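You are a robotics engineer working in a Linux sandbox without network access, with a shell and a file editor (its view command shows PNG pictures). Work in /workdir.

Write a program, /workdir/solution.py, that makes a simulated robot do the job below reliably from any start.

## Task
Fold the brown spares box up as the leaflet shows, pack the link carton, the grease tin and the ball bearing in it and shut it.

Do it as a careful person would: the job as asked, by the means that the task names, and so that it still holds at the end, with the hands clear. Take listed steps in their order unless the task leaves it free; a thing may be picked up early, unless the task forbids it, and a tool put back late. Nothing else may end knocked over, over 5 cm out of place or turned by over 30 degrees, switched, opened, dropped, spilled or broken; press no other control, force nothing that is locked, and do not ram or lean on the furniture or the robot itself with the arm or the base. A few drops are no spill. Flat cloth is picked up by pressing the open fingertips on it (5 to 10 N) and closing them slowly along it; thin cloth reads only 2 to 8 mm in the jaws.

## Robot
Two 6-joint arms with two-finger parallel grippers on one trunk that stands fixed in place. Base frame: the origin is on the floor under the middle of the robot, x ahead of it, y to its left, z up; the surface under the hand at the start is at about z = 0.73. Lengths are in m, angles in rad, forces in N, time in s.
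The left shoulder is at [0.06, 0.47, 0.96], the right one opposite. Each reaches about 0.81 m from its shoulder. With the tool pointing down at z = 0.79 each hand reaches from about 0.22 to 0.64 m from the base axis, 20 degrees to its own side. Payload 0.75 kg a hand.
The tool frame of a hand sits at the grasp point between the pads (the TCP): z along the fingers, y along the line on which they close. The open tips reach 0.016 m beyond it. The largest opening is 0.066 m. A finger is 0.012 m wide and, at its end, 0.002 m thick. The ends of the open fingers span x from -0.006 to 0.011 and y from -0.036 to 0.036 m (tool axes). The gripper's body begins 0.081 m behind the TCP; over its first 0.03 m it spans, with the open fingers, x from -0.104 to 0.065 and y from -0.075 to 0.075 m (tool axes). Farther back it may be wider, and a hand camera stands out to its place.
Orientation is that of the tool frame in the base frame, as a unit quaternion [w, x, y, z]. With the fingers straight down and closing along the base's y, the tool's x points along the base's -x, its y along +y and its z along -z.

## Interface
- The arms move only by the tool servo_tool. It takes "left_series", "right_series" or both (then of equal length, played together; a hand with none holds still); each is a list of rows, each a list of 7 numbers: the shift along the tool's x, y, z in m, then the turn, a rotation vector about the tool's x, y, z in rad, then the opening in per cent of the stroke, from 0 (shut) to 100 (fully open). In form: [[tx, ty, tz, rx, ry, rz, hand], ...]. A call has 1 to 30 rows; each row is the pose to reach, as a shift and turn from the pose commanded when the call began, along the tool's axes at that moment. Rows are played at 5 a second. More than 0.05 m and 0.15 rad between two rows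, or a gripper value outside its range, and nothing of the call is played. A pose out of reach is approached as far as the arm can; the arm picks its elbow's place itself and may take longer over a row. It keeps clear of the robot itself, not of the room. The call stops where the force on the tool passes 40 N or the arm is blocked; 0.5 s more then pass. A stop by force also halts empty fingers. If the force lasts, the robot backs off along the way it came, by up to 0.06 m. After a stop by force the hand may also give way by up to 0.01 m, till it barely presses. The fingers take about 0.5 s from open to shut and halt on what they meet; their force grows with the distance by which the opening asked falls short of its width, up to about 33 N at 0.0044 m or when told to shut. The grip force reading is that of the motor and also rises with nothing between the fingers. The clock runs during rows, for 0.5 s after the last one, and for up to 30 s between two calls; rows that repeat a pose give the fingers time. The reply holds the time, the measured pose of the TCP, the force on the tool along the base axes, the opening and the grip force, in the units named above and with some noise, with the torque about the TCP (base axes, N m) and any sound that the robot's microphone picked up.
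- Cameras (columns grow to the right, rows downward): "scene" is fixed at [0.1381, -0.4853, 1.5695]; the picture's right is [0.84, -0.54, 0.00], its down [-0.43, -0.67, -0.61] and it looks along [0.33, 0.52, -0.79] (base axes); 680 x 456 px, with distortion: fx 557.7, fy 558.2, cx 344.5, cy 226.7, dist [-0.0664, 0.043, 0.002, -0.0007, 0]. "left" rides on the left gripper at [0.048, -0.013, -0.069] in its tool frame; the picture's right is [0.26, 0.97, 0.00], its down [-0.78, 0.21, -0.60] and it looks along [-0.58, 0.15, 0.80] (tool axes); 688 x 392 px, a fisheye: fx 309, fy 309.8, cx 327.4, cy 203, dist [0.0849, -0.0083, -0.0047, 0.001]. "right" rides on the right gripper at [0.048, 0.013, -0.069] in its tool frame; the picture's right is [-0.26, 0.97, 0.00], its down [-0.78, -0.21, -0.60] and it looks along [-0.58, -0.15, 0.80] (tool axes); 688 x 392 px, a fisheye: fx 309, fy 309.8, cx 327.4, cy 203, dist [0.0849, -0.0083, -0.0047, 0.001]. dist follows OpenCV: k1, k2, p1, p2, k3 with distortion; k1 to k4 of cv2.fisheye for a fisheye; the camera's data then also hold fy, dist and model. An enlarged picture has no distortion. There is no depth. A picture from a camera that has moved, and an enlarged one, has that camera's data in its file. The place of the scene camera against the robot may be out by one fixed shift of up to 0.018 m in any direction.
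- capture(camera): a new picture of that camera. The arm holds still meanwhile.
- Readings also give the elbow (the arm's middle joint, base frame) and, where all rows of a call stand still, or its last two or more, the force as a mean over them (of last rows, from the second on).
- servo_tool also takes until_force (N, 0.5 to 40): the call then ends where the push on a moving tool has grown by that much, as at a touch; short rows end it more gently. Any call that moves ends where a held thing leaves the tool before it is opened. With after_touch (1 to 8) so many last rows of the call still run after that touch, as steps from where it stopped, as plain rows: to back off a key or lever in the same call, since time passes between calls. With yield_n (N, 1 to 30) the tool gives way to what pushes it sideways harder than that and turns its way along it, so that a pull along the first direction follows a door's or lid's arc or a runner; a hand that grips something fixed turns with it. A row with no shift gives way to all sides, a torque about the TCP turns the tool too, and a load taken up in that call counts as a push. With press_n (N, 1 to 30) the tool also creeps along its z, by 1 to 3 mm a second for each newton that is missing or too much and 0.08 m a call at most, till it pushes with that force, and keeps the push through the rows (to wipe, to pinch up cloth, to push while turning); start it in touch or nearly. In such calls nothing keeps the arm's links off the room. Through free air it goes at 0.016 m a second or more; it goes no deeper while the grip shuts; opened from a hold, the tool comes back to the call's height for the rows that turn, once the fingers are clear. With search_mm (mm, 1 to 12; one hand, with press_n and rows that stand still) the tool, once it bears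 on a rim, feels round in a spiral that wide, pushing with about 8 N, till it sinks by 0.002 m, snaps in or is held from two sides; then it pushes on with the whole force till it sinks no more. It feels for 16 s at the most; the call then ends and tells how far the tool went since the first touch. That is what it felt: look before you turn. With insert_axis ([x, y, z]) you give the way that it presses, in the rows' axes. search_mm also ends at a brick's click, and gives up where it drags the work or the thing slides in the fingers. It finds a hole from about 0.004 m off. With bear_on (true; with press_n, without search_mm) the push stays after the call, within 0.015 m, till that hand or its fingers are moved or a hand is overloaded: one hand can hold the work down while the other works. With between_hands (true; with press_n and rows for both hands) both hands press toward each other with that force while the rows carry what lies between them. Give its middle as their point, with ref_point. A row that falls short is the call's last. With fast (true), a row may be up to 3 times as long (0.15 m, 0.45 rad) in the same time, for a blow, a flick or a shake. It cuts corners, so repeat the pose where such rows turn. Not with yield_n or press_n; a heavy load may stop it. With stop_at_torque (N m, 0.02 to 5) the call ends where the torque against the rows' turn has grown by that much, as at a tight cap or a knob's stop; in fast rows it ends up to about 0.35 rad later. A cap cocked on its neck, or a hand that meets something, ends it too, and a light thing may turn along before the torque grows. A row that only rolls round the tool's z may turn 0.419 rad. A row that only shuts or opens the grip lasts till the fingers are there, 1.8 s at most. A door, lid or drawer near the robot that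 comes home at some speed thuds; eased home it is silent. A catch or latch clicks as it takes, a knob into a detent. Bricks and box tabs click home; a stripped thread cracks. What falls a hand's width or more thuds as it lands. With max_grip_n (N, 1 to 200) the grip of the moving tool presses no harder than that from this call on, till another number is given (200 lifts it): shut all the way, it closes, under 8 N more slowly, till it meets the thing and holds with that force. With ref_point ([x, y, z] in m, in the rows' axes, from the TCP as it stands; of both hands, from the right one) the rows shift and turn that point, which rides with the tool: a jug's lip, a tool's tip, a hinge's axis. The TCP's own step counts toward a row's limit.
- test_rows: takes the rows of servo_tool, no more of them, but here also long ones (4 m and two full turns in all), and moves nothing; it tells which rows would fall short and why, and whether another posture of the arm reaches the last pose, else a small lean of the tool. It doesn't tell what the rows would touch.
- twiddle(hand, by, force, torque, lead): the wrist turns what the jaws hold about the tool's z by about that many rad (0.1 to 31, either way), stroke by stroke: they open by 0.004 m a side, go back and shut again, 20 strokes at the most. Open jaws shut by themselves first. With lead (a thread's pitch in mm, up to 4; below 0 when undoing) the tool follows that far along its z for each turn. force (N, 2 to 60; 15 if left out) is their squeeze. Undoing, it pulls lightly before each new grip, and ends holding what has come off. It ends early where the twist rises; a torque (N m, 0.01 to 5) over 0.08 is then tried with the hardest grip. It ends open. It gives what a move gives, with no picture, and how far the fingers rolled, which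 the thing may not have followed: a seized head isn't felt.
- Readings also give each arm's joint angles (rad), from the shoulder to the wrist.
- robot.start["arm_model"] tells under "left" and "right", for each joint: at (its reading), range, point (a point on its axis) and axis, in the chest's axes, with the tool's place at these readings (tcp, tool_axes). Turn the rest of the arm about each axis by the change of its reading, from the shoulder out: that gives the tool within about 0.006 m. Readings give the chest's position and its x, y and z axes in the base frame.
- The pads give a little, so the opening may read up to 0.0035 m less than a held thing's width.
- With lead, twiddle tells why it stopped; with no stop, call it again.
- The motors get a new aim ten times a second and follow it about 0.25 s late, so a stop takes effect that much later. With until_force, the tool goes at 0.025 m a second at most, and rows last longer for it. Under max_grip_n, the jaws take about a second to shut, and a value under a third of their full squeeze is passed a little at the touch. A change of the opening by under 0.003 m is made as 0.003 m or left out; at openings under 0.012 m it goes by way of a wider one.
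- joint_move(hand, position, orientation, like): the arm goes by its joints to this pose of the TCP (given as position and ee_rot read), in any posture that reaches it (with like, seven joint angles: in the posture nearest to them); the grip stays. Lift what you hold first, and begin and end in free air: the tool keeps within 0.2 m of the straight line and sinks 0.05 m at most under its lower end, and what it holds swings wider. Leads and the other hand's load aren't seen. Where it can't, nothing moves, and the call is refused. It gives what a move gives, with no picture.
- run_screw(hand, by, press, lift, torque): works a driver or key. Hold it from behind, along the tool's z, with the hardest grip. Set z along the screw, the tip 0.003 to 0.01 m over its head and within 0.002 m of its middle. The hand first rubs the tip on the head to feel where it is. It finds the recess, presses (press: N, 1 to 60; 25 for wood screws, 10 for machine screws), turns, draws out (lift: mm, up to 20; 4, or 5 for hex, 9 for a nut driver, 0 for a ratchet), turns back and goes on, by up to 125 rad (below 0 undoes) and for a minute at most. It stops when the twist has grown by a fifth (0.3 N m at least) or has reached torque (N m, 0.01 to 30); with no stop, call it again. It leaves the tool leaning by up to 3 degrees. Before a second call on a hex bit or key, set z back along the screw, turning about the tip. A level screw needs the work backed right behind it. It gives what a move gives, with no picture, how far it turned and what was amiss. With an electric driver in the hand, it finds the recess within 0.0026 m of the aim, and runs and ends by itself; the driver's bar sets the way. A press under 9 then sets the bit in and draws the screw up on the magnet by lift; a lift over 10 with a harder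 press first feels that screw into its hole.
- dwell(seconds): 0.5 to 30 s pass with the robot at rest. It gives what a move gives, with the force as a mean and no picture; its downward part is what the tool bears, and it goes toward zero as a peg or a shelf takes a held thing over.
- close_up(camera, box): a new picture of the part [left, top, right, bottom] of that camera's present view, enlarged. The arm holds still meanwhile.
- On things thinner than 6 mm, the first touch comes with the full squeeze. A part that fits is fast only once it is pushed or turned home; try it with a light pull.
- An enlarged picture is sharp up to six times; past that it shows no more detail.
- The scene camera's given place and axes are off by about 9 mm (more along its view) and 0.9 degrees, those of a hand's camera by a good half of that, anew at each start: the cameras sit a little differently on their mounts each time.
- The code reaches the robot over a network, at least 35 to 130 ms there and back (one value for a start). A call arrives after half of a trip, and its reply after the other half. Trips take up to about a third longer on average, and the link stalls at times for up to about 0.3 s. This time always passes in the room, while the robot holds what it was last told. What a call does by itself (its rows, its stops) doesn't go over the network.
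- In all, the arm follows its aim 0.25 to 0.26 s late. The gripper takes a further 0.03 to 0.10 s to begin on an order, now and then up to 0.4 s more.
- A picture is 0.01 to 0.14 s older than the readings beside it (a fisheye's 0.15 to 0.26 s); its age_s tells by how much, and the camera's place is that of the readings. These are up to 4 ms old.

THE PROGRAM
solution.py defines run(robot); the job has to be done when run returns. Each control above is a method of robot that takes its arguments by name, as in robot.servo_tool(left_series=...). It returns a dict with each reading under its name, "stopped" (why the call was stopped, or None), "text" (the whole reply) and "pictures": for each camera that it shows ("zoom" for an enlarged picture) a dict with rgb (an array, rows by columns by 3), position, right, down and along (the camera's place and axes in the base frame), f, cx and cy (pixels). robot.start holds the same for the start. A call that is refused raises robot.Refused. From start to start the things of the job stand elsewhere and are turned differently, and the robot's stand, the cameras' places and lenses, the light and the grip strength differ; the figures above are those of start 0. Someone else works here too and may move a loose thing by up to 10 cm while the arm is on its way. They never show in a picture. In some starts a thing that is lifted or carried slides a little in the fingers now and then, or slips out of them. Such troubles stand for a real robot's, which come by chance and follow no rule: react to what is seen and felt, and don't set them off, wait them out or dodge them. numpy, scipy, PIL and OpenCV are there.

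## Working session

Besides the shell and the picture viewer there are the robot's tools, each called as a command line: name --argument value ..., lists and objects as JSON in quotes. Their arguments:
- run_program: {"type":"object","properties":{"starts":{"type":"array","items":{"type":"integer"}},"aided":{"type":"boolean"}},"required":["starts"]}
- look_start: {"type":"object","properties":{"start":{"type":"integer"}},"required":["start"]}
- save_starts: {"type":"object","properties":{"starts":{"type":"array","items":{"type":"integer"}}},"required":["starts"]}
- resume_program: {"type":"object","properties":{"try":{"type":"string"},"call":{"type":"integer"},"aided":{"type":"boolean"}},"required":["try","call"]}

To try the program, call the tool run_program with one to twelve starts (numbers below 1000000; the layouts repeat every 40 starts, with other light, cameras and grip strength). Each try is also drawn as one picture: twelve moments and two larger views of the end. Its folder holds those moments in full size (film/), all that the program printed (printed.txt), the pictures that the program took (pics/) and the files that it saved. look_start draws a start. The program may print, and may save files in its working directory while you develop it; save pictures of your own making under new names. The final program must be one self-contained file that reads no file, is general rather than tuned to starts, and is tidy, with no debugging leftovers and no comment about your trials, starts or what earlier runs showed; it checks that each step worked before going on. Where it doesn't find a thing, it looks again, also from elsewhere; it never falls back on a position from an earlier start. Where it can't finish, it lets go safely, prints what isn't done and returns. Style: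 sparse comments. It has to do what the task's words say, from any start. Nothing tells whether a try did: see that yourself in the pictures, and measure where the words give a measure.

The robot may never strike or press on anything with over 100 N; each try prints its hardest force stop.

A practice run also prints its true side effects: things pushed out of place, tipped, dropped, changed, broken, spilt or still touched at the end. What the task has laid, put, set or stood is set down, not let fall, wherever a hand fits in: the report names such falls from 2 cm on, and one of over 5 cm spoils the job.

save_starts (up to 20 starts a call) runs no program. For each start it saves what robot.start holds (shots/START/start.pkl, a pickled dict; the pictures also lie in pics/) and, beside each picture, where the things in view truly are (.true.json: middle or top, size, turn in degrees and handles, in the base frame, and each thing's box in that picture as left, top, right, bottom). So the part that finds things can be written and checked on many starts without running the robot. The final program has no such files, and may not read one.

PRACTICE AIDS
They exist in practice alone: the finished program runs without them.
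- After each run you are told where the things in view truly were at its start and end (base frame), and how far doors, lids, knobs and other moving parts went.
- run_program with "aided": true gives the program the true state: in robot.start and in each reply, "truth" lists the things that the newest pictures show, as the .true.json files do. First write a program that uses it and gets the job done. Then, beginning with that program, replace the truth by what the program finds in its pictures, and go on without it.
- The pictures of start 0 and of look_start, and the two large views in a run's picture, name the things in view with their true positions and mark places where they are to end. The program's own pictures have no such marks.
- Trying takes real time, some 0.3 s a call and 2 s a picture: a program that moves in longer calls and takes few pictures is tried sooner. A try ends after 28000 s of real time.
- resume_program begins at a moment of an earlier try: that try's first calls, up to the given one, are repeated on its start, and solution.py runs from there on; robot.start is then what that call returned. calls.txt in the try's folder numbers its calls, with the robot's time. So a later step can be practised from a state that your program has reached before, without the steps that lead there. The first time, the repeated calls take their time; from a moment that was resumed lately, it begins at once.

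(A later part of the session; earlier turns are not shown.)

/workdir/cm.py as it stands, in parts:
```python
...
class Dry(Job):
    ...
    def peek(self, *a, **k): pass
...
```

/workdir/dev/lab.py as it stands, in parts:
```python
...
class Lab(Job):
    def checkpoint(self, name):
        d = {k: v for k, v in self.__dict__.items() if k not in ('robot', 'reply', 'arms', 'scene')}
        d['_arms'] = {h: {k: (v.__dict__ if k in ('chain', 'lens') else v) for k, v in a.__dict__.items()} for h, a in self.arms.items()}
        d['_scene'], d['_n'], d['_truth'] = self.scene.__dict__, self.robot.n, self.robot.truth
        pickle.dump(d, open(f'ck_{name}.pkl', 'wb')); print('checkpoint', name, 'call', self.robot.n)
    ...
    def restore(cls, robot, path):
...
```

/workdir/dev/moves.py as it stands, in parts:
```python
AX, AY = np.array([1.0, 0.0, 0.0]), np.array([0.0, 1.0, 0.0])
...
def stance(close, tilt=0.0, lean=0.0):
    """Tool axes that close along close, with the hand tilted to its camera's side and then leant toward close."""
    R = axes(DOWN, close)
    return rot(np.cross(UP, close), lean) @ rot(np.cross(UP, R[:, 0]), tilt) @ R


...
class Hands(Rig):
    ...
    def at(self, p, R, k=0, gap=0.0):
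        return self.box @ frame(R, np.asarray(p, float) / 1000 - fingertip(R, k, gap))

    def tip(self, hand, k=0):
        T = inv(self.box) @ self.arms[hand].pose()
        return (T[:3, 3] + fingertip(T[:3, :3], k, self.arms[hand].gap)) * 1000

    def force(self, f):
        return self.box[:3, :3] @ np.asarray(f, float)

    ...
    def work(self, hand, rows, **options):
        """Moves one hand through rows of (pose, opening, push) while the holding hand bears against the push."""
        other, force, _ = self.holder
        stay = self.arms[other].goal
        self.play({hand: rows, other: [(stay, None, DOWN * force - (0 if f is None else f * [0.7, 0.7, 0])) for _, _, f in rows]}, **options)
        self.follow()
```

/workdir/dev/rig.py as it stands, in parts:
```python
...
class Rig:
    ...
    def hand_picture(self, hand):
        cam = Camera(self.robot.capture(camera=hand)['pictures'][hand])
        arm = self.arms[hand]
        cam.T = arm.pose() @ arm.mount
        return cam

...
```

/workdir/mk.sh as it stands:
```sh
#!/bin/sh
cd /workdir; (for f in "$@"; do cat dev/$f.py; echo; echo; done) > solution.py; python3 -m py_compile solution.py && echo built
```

View /workdir/pics/m.png

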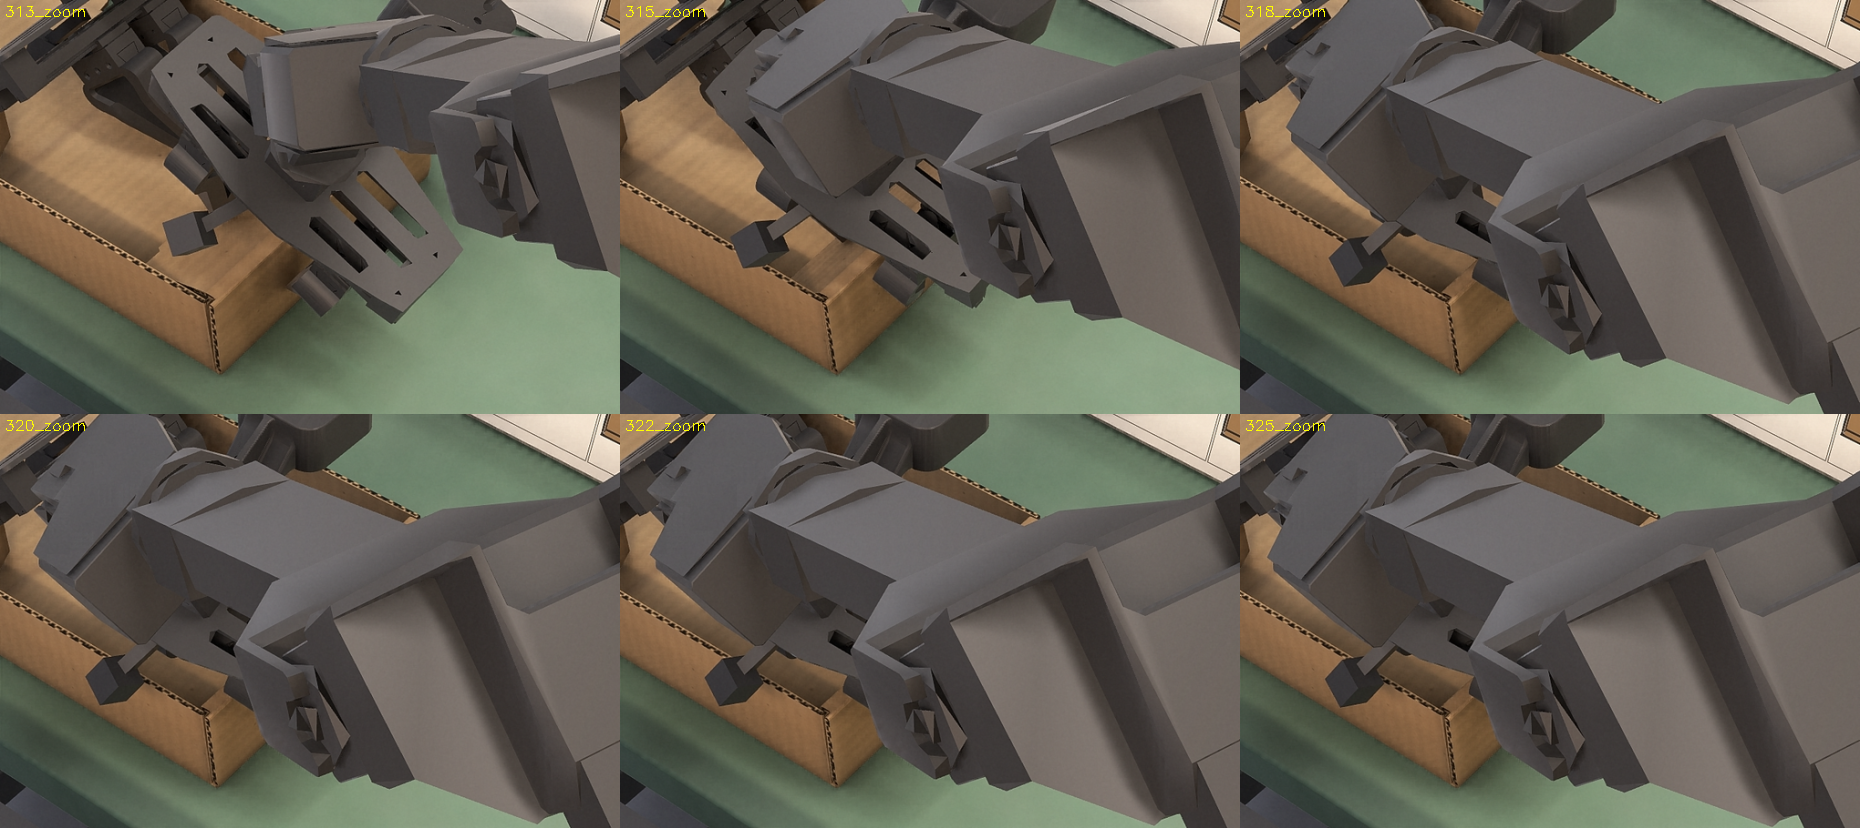

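```bash
cd /workdir && cat > dev/e17.py <<'E'
def run(robot):
    g = Lab.restore(robot, '/workdir/runs/045_start12/ck_rolled.pkl'); g.trace = 'r'; g.mute = ('bear', 'side', 'fear')
    g.hand_picture('right'); print(g.reply['right_grip_force'])
    p = g.tip('right', -1)
    for lean, dz in ((1, 0), (5, 0), (10, 0), (15, 0), (8, 0), (0, 0)):
        gap = g.arms['right'].gap
        g.work('right', [(g.at([p[0], -88, p[2] + dz], stance(AY, 25, -lean), -1, gap), 0.0, g.force([0, 0, 0]))], hold=3, turn=0.04)
        g.peek(f'lean {lean}', 'right', 1, 0.3, (0, -80, 40))
    g.hand_picture('right')
    g.work('right', [(g.arms['right'].goal, 0.025, None)], hold=2); g.peek('open', 'right', 1, 0.3, (0, -80, 40))
    g.checkpoint('front')
E
./mk.sh core model vision kin rig calib moves job lab e17
```

```text
built
```

resume_program --try "045_start12" --call 270 --aided true

```text
start 12: the program ran to its end; ended at 468 s after 16 calls; force stops 0; side effects: spares box is still touched; picture: runs/046_start12/film.png
truly, at the start (base frame, m): brown spares box middle [0.421, 0.032, 0.731], turned -1.0 degrees; link carton middle [0.562, -0.223, 0.739], turned -148.0 degrees; brown spares box inside top [0.421, 0.034, 0.733], turned -1.0 degrees; grease tin middle [0.316, -0.218, 0.739], turned 109.0 degrees; ball bearing middle [0.461, -0.201, 0.739], turned -28.0 degrees; brown spares box left side middle [0.314, 0.034, 0.731], turned to 0.0 degrees (shut 90.0, open 0.0); brown spares box left back ear middle [0.316, 0.145, 0.731], turned to 0.0 degrees (shut 90.0, open 0.0); brown spares box back wall middle [0.423, 0.144, 0.731], turned to -0.0 degrees (shut 90.0, open 0.0); wheel fork middle [0.404, -0.439, 0.751], turned -88.0 degrees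; brown spares box left front ear middle [0.312, -0.078, 0.731], turned to -0.0 degrees (shut 90.0, open 0.0); brown spares box left lid wing middle [0.329, 0.255, 0.731], turned to 0.0 degrees (shut 90.0, open 0.0); brown spares box inner wall middle [0.417, -0.136, 0.731], turned to 0.0 degrees (shut 90.0, open 0.0); brown spares box front wall middle [0.418, -0.08, 0.731], turned to -0.0 degrees (shut 90.0, open 0.0); brown spares box lid middle [0.425, 0.25, 0.731], turned to 0.0 degrees (shut 90.0, open 0.0); wheel fork middle [0.274, -0.437, 0.751], turned -92.0 degrees; wheel fork middle [0.404, -0.509, 0.751], turned -93.0 degrees
truly, at the end (base frame, m): brown spares box middle [0.369, 0.112, 0.731], turned 0.0 degrees; link carton middle [0.562, -0.223, 0.739], turned -148.0 degrees; brown spares box inside top [0.369, 0.113, 0.733], turned 0.0 degrees; grease tin middle [0.316, -0.218, 0.739], turned 109.0 degrees; ball bearing middle [0.461, -0.201, 0.739], turned -28.0 degrees; brown spares box left front ear middle [0.318, 0.028, 0.757], turned to 89.6 degrees (shut 90.0, open 0.0); brown spares box wall top middle [0.37, 0.028, 0.782], turned to 75.3 degrees (shut 90.0, open 0.0); brown spares box inner wall middle [0.37, 0.032, 0.759], turned to 103.7 degrees (shut 90.0, open 0.0); brown spares box front wall middle [0.37, 0.025, 0.757], turned to 89.6 degrees (shut 90.0, open 0.0); brown spares box right side middle [0.451, 0.112, 0.757], turned to 90.0 degrees (shut 90.0, open 0.0); brown spares box right front ear middle [0.422, 0.028, 0.757], turned to 89.6 degrees (shut 90.0, open 0.0); brown spares box right back ear middle [0.424, 0.204, 0.756], turned to 72.4 degrees (shut 90.0, open 0.0); brown spares box left side middle [0.288, 0.111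, 0.757], turned to 90.0 degrees (shut 90.0, open 0.0); brown spares box back wall middle [0.369, 0.223, 0.731], turned to 0.0 degrees (shut 90.0, open 0.0); brown spares box left back ear middle [0.313, 0.206, 0.756], turned to 65.6 degrees (shut 90.0, open 0.0); brown spares box lid middle [0.368, 0.33, 0.732], turned to -0.0 degrees (shut 90.0, open 0.0)
truly, parts that move: brown spares box left side turns from 90 (shut) to 0 (open) degrees: 0 at the start, 0 to 90.1 on the way, 90 at the end; brown spares box left back ear turns from 90 (shut) to 0 (open) degrees: 0 at the start, 0 to 65.6 on the way, 65.6 at the end; brown spares box back wall turns from 90 (shut) to 0 (open) degrees: -0 at the start, -0 to -0 on the way, 0 at the end; brown spares box left front ear turns from 90 (shut) to 0 (open) degrees: -0 at the start, -0 to 100 on the way, 89.6 at the end; brown spares box left lid wing turns from 90 (shut) to 0 (open) degrees: 0 at the start, 0 to 0 on the way, 0 at the end; brown spares box inner wall turns from 90 (shut) to 0 (open) degrees: 0 at the start, 0 to 110.8 on the way, 103.7 at the end; brown spares box front wall turns from 90 (shut) to 0 (open) degrees: -0 at the start, -0 to 90.6 on the way, 89.6 at the end; brown spares box lid turns from 90 (shut) to 0 (open) degrees: 0 at the start, 0 to 0 on the way, -0 at the end
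31.8
   272r -30.1,-85.8,20.0 / -30.0,-68.2,20.5 g17.6/25 F-1,-3,-6 d-0,1,0 r-0.5,0.5,0.7
lean 1 tip [-29.2 -68.4  20.5] F [-0.8 -2.9 -5.5] gap 18 | front=89 inner=76 top=87 ?? | off [-1.  0.] 0 
   274r -29.2,-85.9,20.0 / -29.2,-72.1,21.3 g13.9/33 F1,3,-2 d0,0,0 r-0.6,0.1,0.2
lean 5 tip [-28.6 -72.7  21.3] F [ 0.8  3.3 -1.7] gap 14 | front=89 inner=93 top=76 ?? | off [-1. -0.] 0 
   276r -28.6,-86.4,20.2 / -28.8,-76.1,21.9 g10.5/32 F2,5,-4 d1,-0,0 r-0.0,-0.1,-0.8
lean 10 tip [-29.7 -75.5  21.9] F [ 2.1  4.7 -3.7] gap 10 | front=90 inner=110 top=69 ?? | off [-1. -0.] 0 
   278r -29.8,-86.1,20.3 / -30.0,-73.3,23.7 g13.2/33 F5,10,-3 d-1,3,1 r-0.5,-0.3,-1.0
lean 15 tip [-29.2 -73.7  23.7] F [ 4.7 10.1 -3.3] gap 13 | front=90 inner=110 top=63 ?? | off [-0. -0.] 0 
   280r -30.2,-88.0,21.0 / -30.3,-78.4,22.2 g9.7/30 F-1,-3,-5 d-1,-2,1 r0.3,0.3,-0.8
lean 8 tip [-28.1 -77.5  22.2] F [-1.  -3.  -4.6] gap 10 | front=90 inner=111 top=69 ?? | off [ 0. -0.] 1 
   282r -28.4,-86.9,22.1 / -28.4,-78.5,22.1 g8.4/25 F-0,-4,-7 d1,0,3 r-0.4,0.4,0.4
lean 0 tip [-28.  -78.5  22.1] F [-0.5 -3.7 -6.9] gap 8 | front=90 inner=107 top=73 ?? | off [-0. -0.] 1 
   285r -27.3,-93.5,24.3 / -27.3,-68.1,24.6 g25.4/0 F-0,-2,-1 d2,2,5 r-0.5,-0.3,0.4
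open tip [-27.6 -68.   24.6] F [-0.3 -2.2 -1.3] gap 25 | front=90 inner=104 top=75 ?? | off [-0. -0.] 0 
checkpoint front call 286
```

```bash
cd /workdir && ls dev runs | head -100 && wc -l dev/*.py && cat mk.sh
```

```text
dev:
calib.py
core.py
e1.py
e10.py
e11.py
e12.py
e13.py
e14.py
e15.py
e16.py
e17.py
e2.py
e3.py
e4.py
e5.py
e6.py
e7.py
e8.py
e9.py
job.py
kin.py
lab.py
model.py
moves.py
rig.py
rig0.py
rig1.py
rig2.py
vision.py

runs:
003_start7
004_start7
005_start0
006_start0
007_start0
008_start0
008_start12
009_start12
010_start12
011_start12
012_start12
013_start12
014_start12
015_start12
016_start12
017_start12
018_start12
019_start12
020_start12
021_start12
022_start12
023_start12
024_start12
025_start12
026_start12
027_start12
028_start12
029_start12
030_start12
031_start12
032_start12
033_start12
034_start12
035_start12
036_start12
037_start12
038_start12
039_start12
040_start12
041_start12
042_start12
043_start12
044_start12
045_start12
046_start12
  122 dev/calib.py
  114 dev/core.py
   20 dev/e1.py
   18 dev/e10.py
   17 dev/e11.py
   23 dev/e12.py
   23 dev/e13.py
   24 dev/e14.py
   22 dev/e15.py
   10 dev/e16.py
   11 dev/e17.py
   18 dev/e2.py
   24 dev/e3.py
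   35 dev/e4.py
    7 dev/e5.py
   19 dev/e6.py
   22 dev/e7.py
   15 dev/e8.py
   12 dev/e9.py
  110 dev/job.py
   42 dev/kin.py
   72 dev/lab.py
   72 dev/model.py
  130 dev/moves.py
  148 dev/rig.py
  102 dev/rig0.py
   63 dev/rig1.py
  128 dev/rig2.py
  196 dev/vision.py
 1619 total
#!/bin/sh
cd /workdir; (for f in "$@"; do cat dev/$f.py; echo; echo; done) > solution.py; python3 -m py_compile solution.py && echo built
```

```bash
cd /workdir && cat dev/core.py dev/model.py dev/vision.py
```

```text
import re

import numpy as np
import cv2
from scipy.spatial.transform import Rotation as Rot

UP = np.array([0.0, 0.0, 1.0])
TIP = 0.016


def unit(v):
    v = np.asarray(v, float)
    return v / np.linalg.norm(v)


def frame(R=None, p=(0, 0, 0)):
    T = np.eye(4)
    if R is not None:
        T[:3, :3] = R
    T[:3, 3] = p
    return T


def rot(axis, deg):
    return Rot.from_rotvec(unit(axis) * np.radians(deg)).as_matrix()


def inv(T):
    return frame(T[:3, :3].T, -T[:3, :3].T @ T[:3, 3])


def apply(T, pts):
    return np.asarray(pts, float) @ T[:3, :3].T + T[:3, 3]


def rotvec(R):
    return Rot.from_matrix(R).as_rotvec()


def axes(z, y):
    """Tool axes with the fingers along z, closing as nearly as possible along y."""
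    z = unit(z)
    y = unit(np.asarray(y, float) - z * np.dot(y, z))
    return np.column_stack([np.cross(y, z), y, z])


def blend(A, B, s):
    R = A[:3, :3] @ Rot.from_rotvec(s * rotvec(A[:3, :3].T @ B[:3, :3])).as_matrix()
    return frame(R, (1 - s) * A[:3, 3] + s * B[:3, 3])


def planar(x, y, yaw, z=0.73):
    return frame(rot(UP, yaw), (x, y, z))


def read_pose(reply, hand):
    w, x, y, z = reply[hand + '_ee_rot']
    return frame(Rot.from_quat([x, y, z, w]).as_matrix(), reply[hand + '_position'])


class Camera:
    def __init__(self, pic):
        self.rgb = pic['rgb']
        R = np.column_stack([pic['right'], pic['down'], pic['along']]).astype(float)
        self.T = frame(Rot.from_matrix(R).as_matrix(), pic['position'])
        self.f = np.array([pic['f'], pic.get('fy', pic['f'])], float)
        self.c = np.array([pic['cx'], pic['cy']], float)
        self.model = pic.get('model')
        self.dist = np.array(pic.get('dist', []), float)

    def pixels(self, P):
        """Pixels of points given in the camera's axes."""
        P = np.asarray(P, float)
        x, y, z = P[..., 0], P[..., 1], P[..., 2]
        k = self.dist
        if self.model == 'fisheye':
            r = np.maximum(np.hypot(x, y), 1e-9)
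            t = np.minimum(np.arctan2(r, z), 1.55)
            s = t * (1 + t**2 * (k[0] + t**2 * (k[1] + t**2 * (k[2] + t**2 * k[3])))) / r
            u, v = x * s, y * s
        else:
            z = np.maximum(z, 1e-3)
            u, v = x / z, y / z
            if len(k):
                r2 = np.minimum(u * u + v * v, 2.0)
                s = 1 + r2 * (k[0] + r2 * (k[1] + r2 * k[4]))
                u, v = (u * s + 2 * k[2] * u * v + k[3] * (r2 + 2 * u * u),
                        v * s + k[2] * (r2 + 2 * v * v) + 2 * k[3] * u * v)
        return np.stack([u, v], -1) * self.f + self.c

    def project(self, P):
        return self.pixels(apply(inv(self.T), P))

    def rays(self, px):
        """Unit rays in the base frame through these pixels."""
        px = np.asarray(px, float).reshape(-1, 2)
        n = (px - self.c) / self.f
        if self.model == 'fisheye':
            k = self.dist
            r = np.maximum(np.linalg.norm(n, axis=1), 1e-9)
            t = r.copy()
            for _ in range(12):
                t = r / (1 + t**2 * (k[0] + t**2 * (k[1] + t**2 * (k[2] + t**2 * k[3]))))
            d = np.column_stack([n * (np.sin(t) / r)[:, None], np.cos(t)])
        else:
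            if len(self.dist):
                n = cv2.undistortPoints(n[:, None], np.eye(3), self.dist)[:, 0]
            d = np.column_stack([n, np.ones(len(n))])
            d /= np.linalg.norm(d, axis=1)[:, None]
        return d @ self.T[:3, :3].T

    def on_plane(self, px, z):
        d = self.rays(px)
        return self.T[:3, 3] + d * ((z - self.T[2, 3]) / np.minimum(d[:, 2], -1e-6))[:, None]
TABLE = 0.73
CARD = 3.0


def card_panels():
    """Panels of the blank in mm: parent, hinge point, hinge axis, outline, and which of its edges are cut."""
    P = {
        'base': (None, (0, 0), (1, 0), [(-81.5, -86.6), (81.5, -86.6), (81.5, 86.6), (-81.5, 86.6)], []),
        'front': ('base', (0, -86.6), (-1, 0), [(-82, -136.6), (82, -136.6), (82, -86.6), (-82, -86.6)], [1, 3]),
        'top': ('front', (0, -136.6), (-1, 0), [(-78.5, -143.3), (78.5, -143.3), (78.5, -136.6), (-78.5, -136.6)], []),
        'inner': ('top', (0, -143.3), (-1, 0),
                  [(-75.7, -190), (-62, -190), (-60, -192.9), (-29, -192.9), (-27, -190), (27, -190), (29, -192.9),
                   (60, -192.9), (62, -190), (75.7, -190), (78.3, -143.3), (-78.3, -143.3)], [2, 4, 6, 9, 11]),
        'back': ('base', (0, 86.6), (1, 0), [(-81.5, 86.6), (81.5, 86.6), (81.5, 136.7), (-81.5, 136.7)], [1, 3]),
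        'lid': ('back', (0, 136.7), (1, 0), [(-77, 136.7), (77, 136.7), (77, 300), (-77, 300)], []),
        'flap': ('lid', (0, 300), (1, 0), [(-71.5, 300), (71.5, 300), (60.3, 340), (-60.3, 340)], [1, 2, 3]),
    }
    half = {
        'side': ('base', (81.5, 0), (0, -1), [(81.5, -83.2), (131.6, -83.2), (131.6, 83.2), (81.5, 83.2)], [1]),
        'fear': ('side', (0, -83.2), (-1, 0), [(83.5, -141.8), (119.5, -141.8), (129.6, -121), (129.6, -83.2), (83.5, -83.2)], [0, 1, 2]),
        'bear': ('side', (0, 83.2), (1, 0), [(84.5, 83.2), (129.5, 83.2), (129.5, 120.7), (119.5, 141.1), (84.5, 141.1)], [1, 2, 3]),
        'wing': ('lid', (77, 0), (0, -1), [(77, 142.6), (89.9, 147.5), (101.7, 159.6), (109.9, 172.2), (118.6, 189.4),
                                           (118.6, 276), (77, 292.3)], [0, 1, 2, 3, 4, 5]),
    }
    for name, (parent, at, axis, outline, cut) in half.items():
        for s in '+-':
            k = 1 if s == '+' else -1
            P[name + s] = (parent + s if parent in half else parent, (k * at[0], at[1]), (axis[0], k * axis[1]),
                           [(k * x, y) for x, y in outline], cut)
    return P


PANELS = card_panels()
SLOTS = [[(k * 26.3, -81.2), (k * 63, -81.2), (k * 63, -76.4), (k * 26.3, -76.4)] for k in (1, -1)]


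def panel_frames(angles):
    """For each panel, the transform from its place in the flat blank to the box frame (m)."""
    F = {}
    for name, (parent, at, axis, _, _) in PANELS.items():
        if parent is None:
            F[name] = np.eye(4)
            continue
        a = angles.get(name, 0.0)
        if a:
            p = np.array([*at, CARD / 2]) / 1000
            R = rot([*axis, 0], a)
            F[name] = F[parent] @ frame(R, p - R @ p)
        else:
            F[name] = F[parent]
    return F


def on_panel(name, x, y, angles, z=CARD / 2):
    return apply(panel_frames(angles)[name], np.array([x, y, z]) / 1000)


def edge_samples(spacing=6.0):
    """Points along the cut edges: panel name, place and outward normal in the flat blank."""
    out = []
    loops = [(n, p[3], p[4], 1) for n, p in PANELS.items()] + [('base', s, [0, 1, 2, 3], -1) for s in SLOTS]
    for name, outline, cut, sense in loops:
        V = np.array(outline, float)
        area = np.sum(V[:, 0] * np.roll(V[:, 1], -1) - V[:, 1] * np.roll(V[:, 0], -1))
        for i in cut:
            a, b = V[i], V[(i + 1) % len(V)]
            length = np.linalg.norm(b - a)
            n = np.array([b[1] - a[1], a[0] - b[0]]) / length * np.sign(area) * sense
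            m = max(1, int(round(length / spacing)))
            out += [(name, a + (b - a) * (k + 0.5) / m, n, sense < 0) for k in range(m)]
    return (np.array([o[0] for o in out]), np.array([o[1] for o in out]), np.array([o[2] for o in out]),
            np.array([o[3] for o in out]))
MOUNT = {h: frame(Rot.from_matrix([[0.2565 * k, -0.7755, -0.5769], [0.9665, 0.2059 * k, 0.1529 * k],
                                   [0.0, -0.5968, 0.8024]]).as_matrix(), (0.0477, -0.0126 * k, -0.0697))
         for h, k in (('left', 1), ('right', -1))}
EDGES = edge_samples()


def chroma(rgb):
    im = cv2.blur(rgb, (3, 3)).astype(np.float32) + 2
    return np.log(im[..., 0] / im[..., 1]), np.log(im[..., 2] / im[..., 1]), im.mean(2)


def card_mask(rgb):
    """Pixels of the card's colour, and of the table's."""
    a, b, v = chroma(rgb)
    seed = (a > 0.1) & (a < 0.45) & (a - b > 0.38) & (a - b < 0.9) & (v > 50)
    if seed.sum() < 50:
        return seed, a < -0.06
    a0, b0, v0 = np.median(a[seed]), np.median(b[seed]), np.median(v[seed])
    card = (np.hypot((a - a0) * 1.3, b - b0) < 0.14) & (v > 0.3 * v0)
    return card, (a < a0 - 0.25) & (b < b0 + 0.3) & (v > 0.25 * v0)


def sample(img, uv):
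    uv = uv.astype(np.float32)
    flat = uv.reshape(-1, uv.shape[-2], 2)
    out = cv2.remap(img, flat[..., 0], flat[..., 1], cv2.INTER_LINEAR, borderMode=cv2.BORDER_REPLICATE)
    return out.reshape(uv.shape[:-1] + img.shape[2:])


def in_picture(cam, uv, margin=3):
    h, w = cam.rgb.shape[:2]
    ok = (uv[..., 0] > margin) & (uv[..., 1] > margin) & (uv[..., 0] < w - 1 - margin) & (uv[..., 1] < h - 1 - margin)
    if cam.model == 'fisheye':
        ok &= np.linalg.norm((uv - cam.c) / cam.f, axis=-1) < 1.12
    return ok


def steepest(profiles, steps):
    """Place and size of the steepest fall of each profile."""
    g = -np.gradient(profiles, axis=1) / (steps[1] - steps[0])
    j = np.clip(g.argmax(1), 1, len(steps) - 2)
    i = np.arange(len(j))
    lo, mid, hi = g[i, j - 1], g[i, j], g[i, j + 1]
    d = np.clip(0.5 * (lo - hi) / np.minimum(lo - 2 * mid + hi, -1e-6), -1, 1)
    return steps[j] + d * (steps[1] - steps[0]), mid * ((j > 1) & (j < len(steps) - 2))


def gauss_newton(residual, x, prior, scale, rounds=4, centre=None):
    """Robust least squares; prior holds the standard deviation of each parameter about centre."""
    x = np.array(x, float)
    prior = np.asarray(prior, float)
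    centre = np.zeros(len(x)) if centre is None else centre
    for _ in range(rounds):
        r = residual(x)
        J = np.column_stack([(residual(x + d) - r) / d.sum() for d in np.diag(np.minimum(prior, 0.1) * 1e-3)])
        w = 1 / (1 + (r / scale) ** 2) / scale**2
        H = J.T @ (J * w[:, None]) + np.diag(prior**-2.0)
        x -= np.linalg.solve(H, J.T @ (w * r) + (x - centre) / prior**2)
    return x, np.linalg.inv(H)


def nudge(x):
    return frame(Rot.from_rotvec(x[3:6]).as_matrix(), x[:3])


def fit_mount(cam, hand, gap):
    """The hand camera's pose in the tool frame, from the outline of the fingertips against the card."""
    A, B, S = [], [], []
    for k in (-1, 1):
        g = gap * 500
        a, b, c = np.array([[8.2, g + 2.1, 16], [8.2, g - 0.15, 16], [-1.5, g - 0.15, 16]])
        for p, q in ((a + 40 * np.array([0.213, 0.394, -1]), a), (b, c), (c, c + 40 * np.array([-0.349, 0.093, -1]))):
            for t in np.linspace(0.15, 0.85, 9):
                A.append((p + (q - p) * t) * [1, k, 1] / 1000)
                B.append((q - p) * [1, k, 1] / 1e5)
                S.append(k)
    A, B, S = np.array(A), np.array(B), np.array(S)
    grey = cv2.GaussianBlur(np.sqrt(cam.rgb.astype(np.float32).mean(2)), (0, 0), 0.7)

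    def outline(x):
        E = inv(MOUNT[hand] @ nudge(x))
        u = cam.pixels(apply(E, A))
        t = cam.pixels(apply(E, A + B)) - u
        t /= np.linalg.norm(t, axis=1)[:, None]
        return u, np.column_stack([-t[:, 1], t[:, 0]]) * S[:, None]

    def contrast(x):
        u, n = outline(x)
        v = sample(grey, u[:, None] + np.array([-4.0, 4.0])[None, :, None] * n[:, None])
        return np.clip(v[:, 1] - v[:, 0], -2, 3).sum()

    grid = np.arange(-0.012, 0.0121, 0.0015)
    x = max((np.array([a, b, c, 0, 0, 0]) for a in grid for b in grid for c in grid[::3]), key=contrast)
    for reach in (8, 5, 3, 3):
        u, n = outline(x)
        steps = np.linspace(-reach, reach, 4 * reach + 1)
        at, size = steepest(-sample(grey, u[:, None] + steps[None, :, None] * n[:, None]) ** 2, steps)
        seen, ok = u + at[:, None] * n, size > 6
        x, _ = gauss_newton(lambda x: ((seen - outline(x)[0]) * n).sum(1) * ok, x, [0.005] * 3 + [0.007] * 3, reach / 6)
    miss = np.abs(((seen - outline(x)[0]) * n).sum(1))
    return MOUNT[hand] @ nudge(x), np.mean(ok & (miss < 0.7))


def search_blank(cam, centre, reach, yaws):
    """Coarse place (x, y, yaw) of the flat blank in a picture, and the share of it that matches."""
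    cell = 0.004
    card, table = card_mask(cam.rgb)
    n = int((reach + 0.38) / cell)
    gy, gx = np.meshgrid(np.arange(-n, n + 1) * cell + centre[1], np.arange(-n, n + 1) * cell + centre[0])
    local = apply(inv(cam.T), np.stack([gx, gy, np.full_like(gx, TABLE + 0.003)], -1))
    uv = cam.pixels(local)
    seen = in_picture(cam, uv) & (local[..., 2] > 0.02)
    top = sample(card.astype(np.float32) - table, uv) * seen
    m = int(0.38 / cell)
    best = (-1e9,)
    for yaw in yaws:
        shape = np.zeros((2 * m + 1, 2 * m + 1), np.uint8)
        for p in PANELS.values():
            q = np.array(p[3]) / 1000 @ rot(UP, yaw)[:2, :2].T / cell + m
            cv2.fillPoly(shape, [np.round(q[:, ::-1] * 8).astype(np.int32)], 1, shift=3)
        ring = cv2.dilate(shape, np.ones((11, 11), np.uint8)) - shape
        score = cv2.matchTemplate(top, shape.astype(np.float32) - ring, cv2.TM_CCORR)
        i, j = np.unravel_index(score.argmax(), score.shape)
        if score[i, j] > best[0]:
            best = (score[i, j], gx[i + m, 0], gy[0, j + m], yaw, score[i, j] / (shape.sum() + ring.sum()))
    return best[1:4], best[4]


def finger_shadow(cam, mount, gap):
    """The pixels of a hand camera that its own fingers hide."""
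    mask = np.zeros(cam.rgb.shape[:2], np.uint8)
    for k in (-1, 1):
        V = finger_hull(gap, k)
        t = np.linspace(0, 1, 8)[:, None, None, None]
        P = (V[:, None] * t + V[None] * (1 - t)).reshape(-1, 3)
        uv = cam.pixels(apply(inv(mount), P))
        cv2.fillConvexPoly(mask, cv2.convexHull(uv.astype(np.int32)), 1)
    return cv2.dilate(mask, np.ones((9, 9), np.uint8)) > 0


def finger_hull(gap, k):
    g = gap * 500
    rings = [(16, -1.5, 8.2, -0.2, 2.1), (-38, -23, 23, 4.5, 23), (-52, -31, 33, 6, 25.5), (-62, -31, 33, 6.5, 25.5)]
    return np.array([(x, k * (g + y), z) for z, x0, x1, y0, y1 in rings for x in (x0, x1) for y in (y0, y1)]) / 1000


def edge_points(angles, eye):
    """The cut edges in the box frame, on the face that is turned to the eye: points, outward normals, tangents."""
    names, xy, nxy, _ = EDGES
    F = panel_frames(angles)
    P, N, D = np.zeros((3, len(names), 3))
    for name, T in F.items():
        k = names == name
        mid = apply(T, np.column_stack([xy[k], np.full(k.sum(), CARD / 2)]) / 1000)
        facing = np.sign((eye - mid) @ T[:3, 2])[:, None]
        P[k] = mid + facing * T[:3, 2] * CARD / 2000
        N[k] = nxy[k] @ T[:3, :2].T
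        D[k] = np.cross(N[k], T[:3, 2])
    return P, N, D


def fit_flat(cam, T, hidden=None, reaches=(14, 8, 5, 3, 2), prior=(0.03, 0.1)):
    """Refines T, the flat blank's pose in the camera's axes. Gives the pose, its covariance and the edge points that agree."""
    card, _ = card_mask(cam.rgb)
    card = cv2.blur(card.astype(np.float32), (3, 3))
    red = cv2.GaussianBlur(cam.rgb[..., 0].astype(np.float32), (0, 0), 0.7)
    P, N, D = edge_points({}, inv(T)[:3, 3])
    slot = EDGES[3]
    x = np.zeros(6)
    for reach in reaches:
        Tx = T @ nudge(x)
        u = cam.pixels(apply(Tx, P))
        t = cam.pixels(apply(Tx, P + D * 1e-4)) - u
        t /= np.linalg.norm(t, axis=1)[:, None]
        n = np.column_stack([-t[:, 1], t[:, 0]])
        scale = ((cam.pixels(apply(Tx, P + N * 1e-3)) - u) * n).sum(1)
        n *= np.sign(scale)[:, None]
        px = np.maximum(np.abs(scale) * reach, 3.0)
        steps = np.linspace(-1, 1, 41)
        uv = u[:, None] + steps[None, :, None] * (n * px[:, None])[:, None]
        inside = sample(card, uv)
        at, size = steepest(inside if reach > 5 else sample(red, uv), steps)
        ok = in_picture(cam, uv).all(1) & (apply(Tx, P)[:, 2] > 0.02) & (inside[:, :3].mean(1) > 0.5) & (size > 0)
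        ok &= np.where(slot, reach <= 3, inside[:, -3:].mean(1) < 0.5)
        if hidden is not None:
            ok &= sample(hidden.astype(np.float32), uv).max(1) < 0.5
        if ok.sum() < 12:
            return Tx, None, 0
        seen = (u + n * (at * px)[:, None])[ok]

        def miss(x):
            return ((seen - cam.pixels(apply(T @ nudge(x), P[ok]))) * n[ok]).sum(1)

        x, cov = gauss_newton(miss, x, [prior[0]] * 3 + [prior[1]] * 3, max(0.6, np.median(px[ok]) / 6))
    cam.marks = (seen, np.abs(miss(x)))
    return T @ nudge(x), cov, int(np.sum(np.abs(miss(x)) < 1.0))
```

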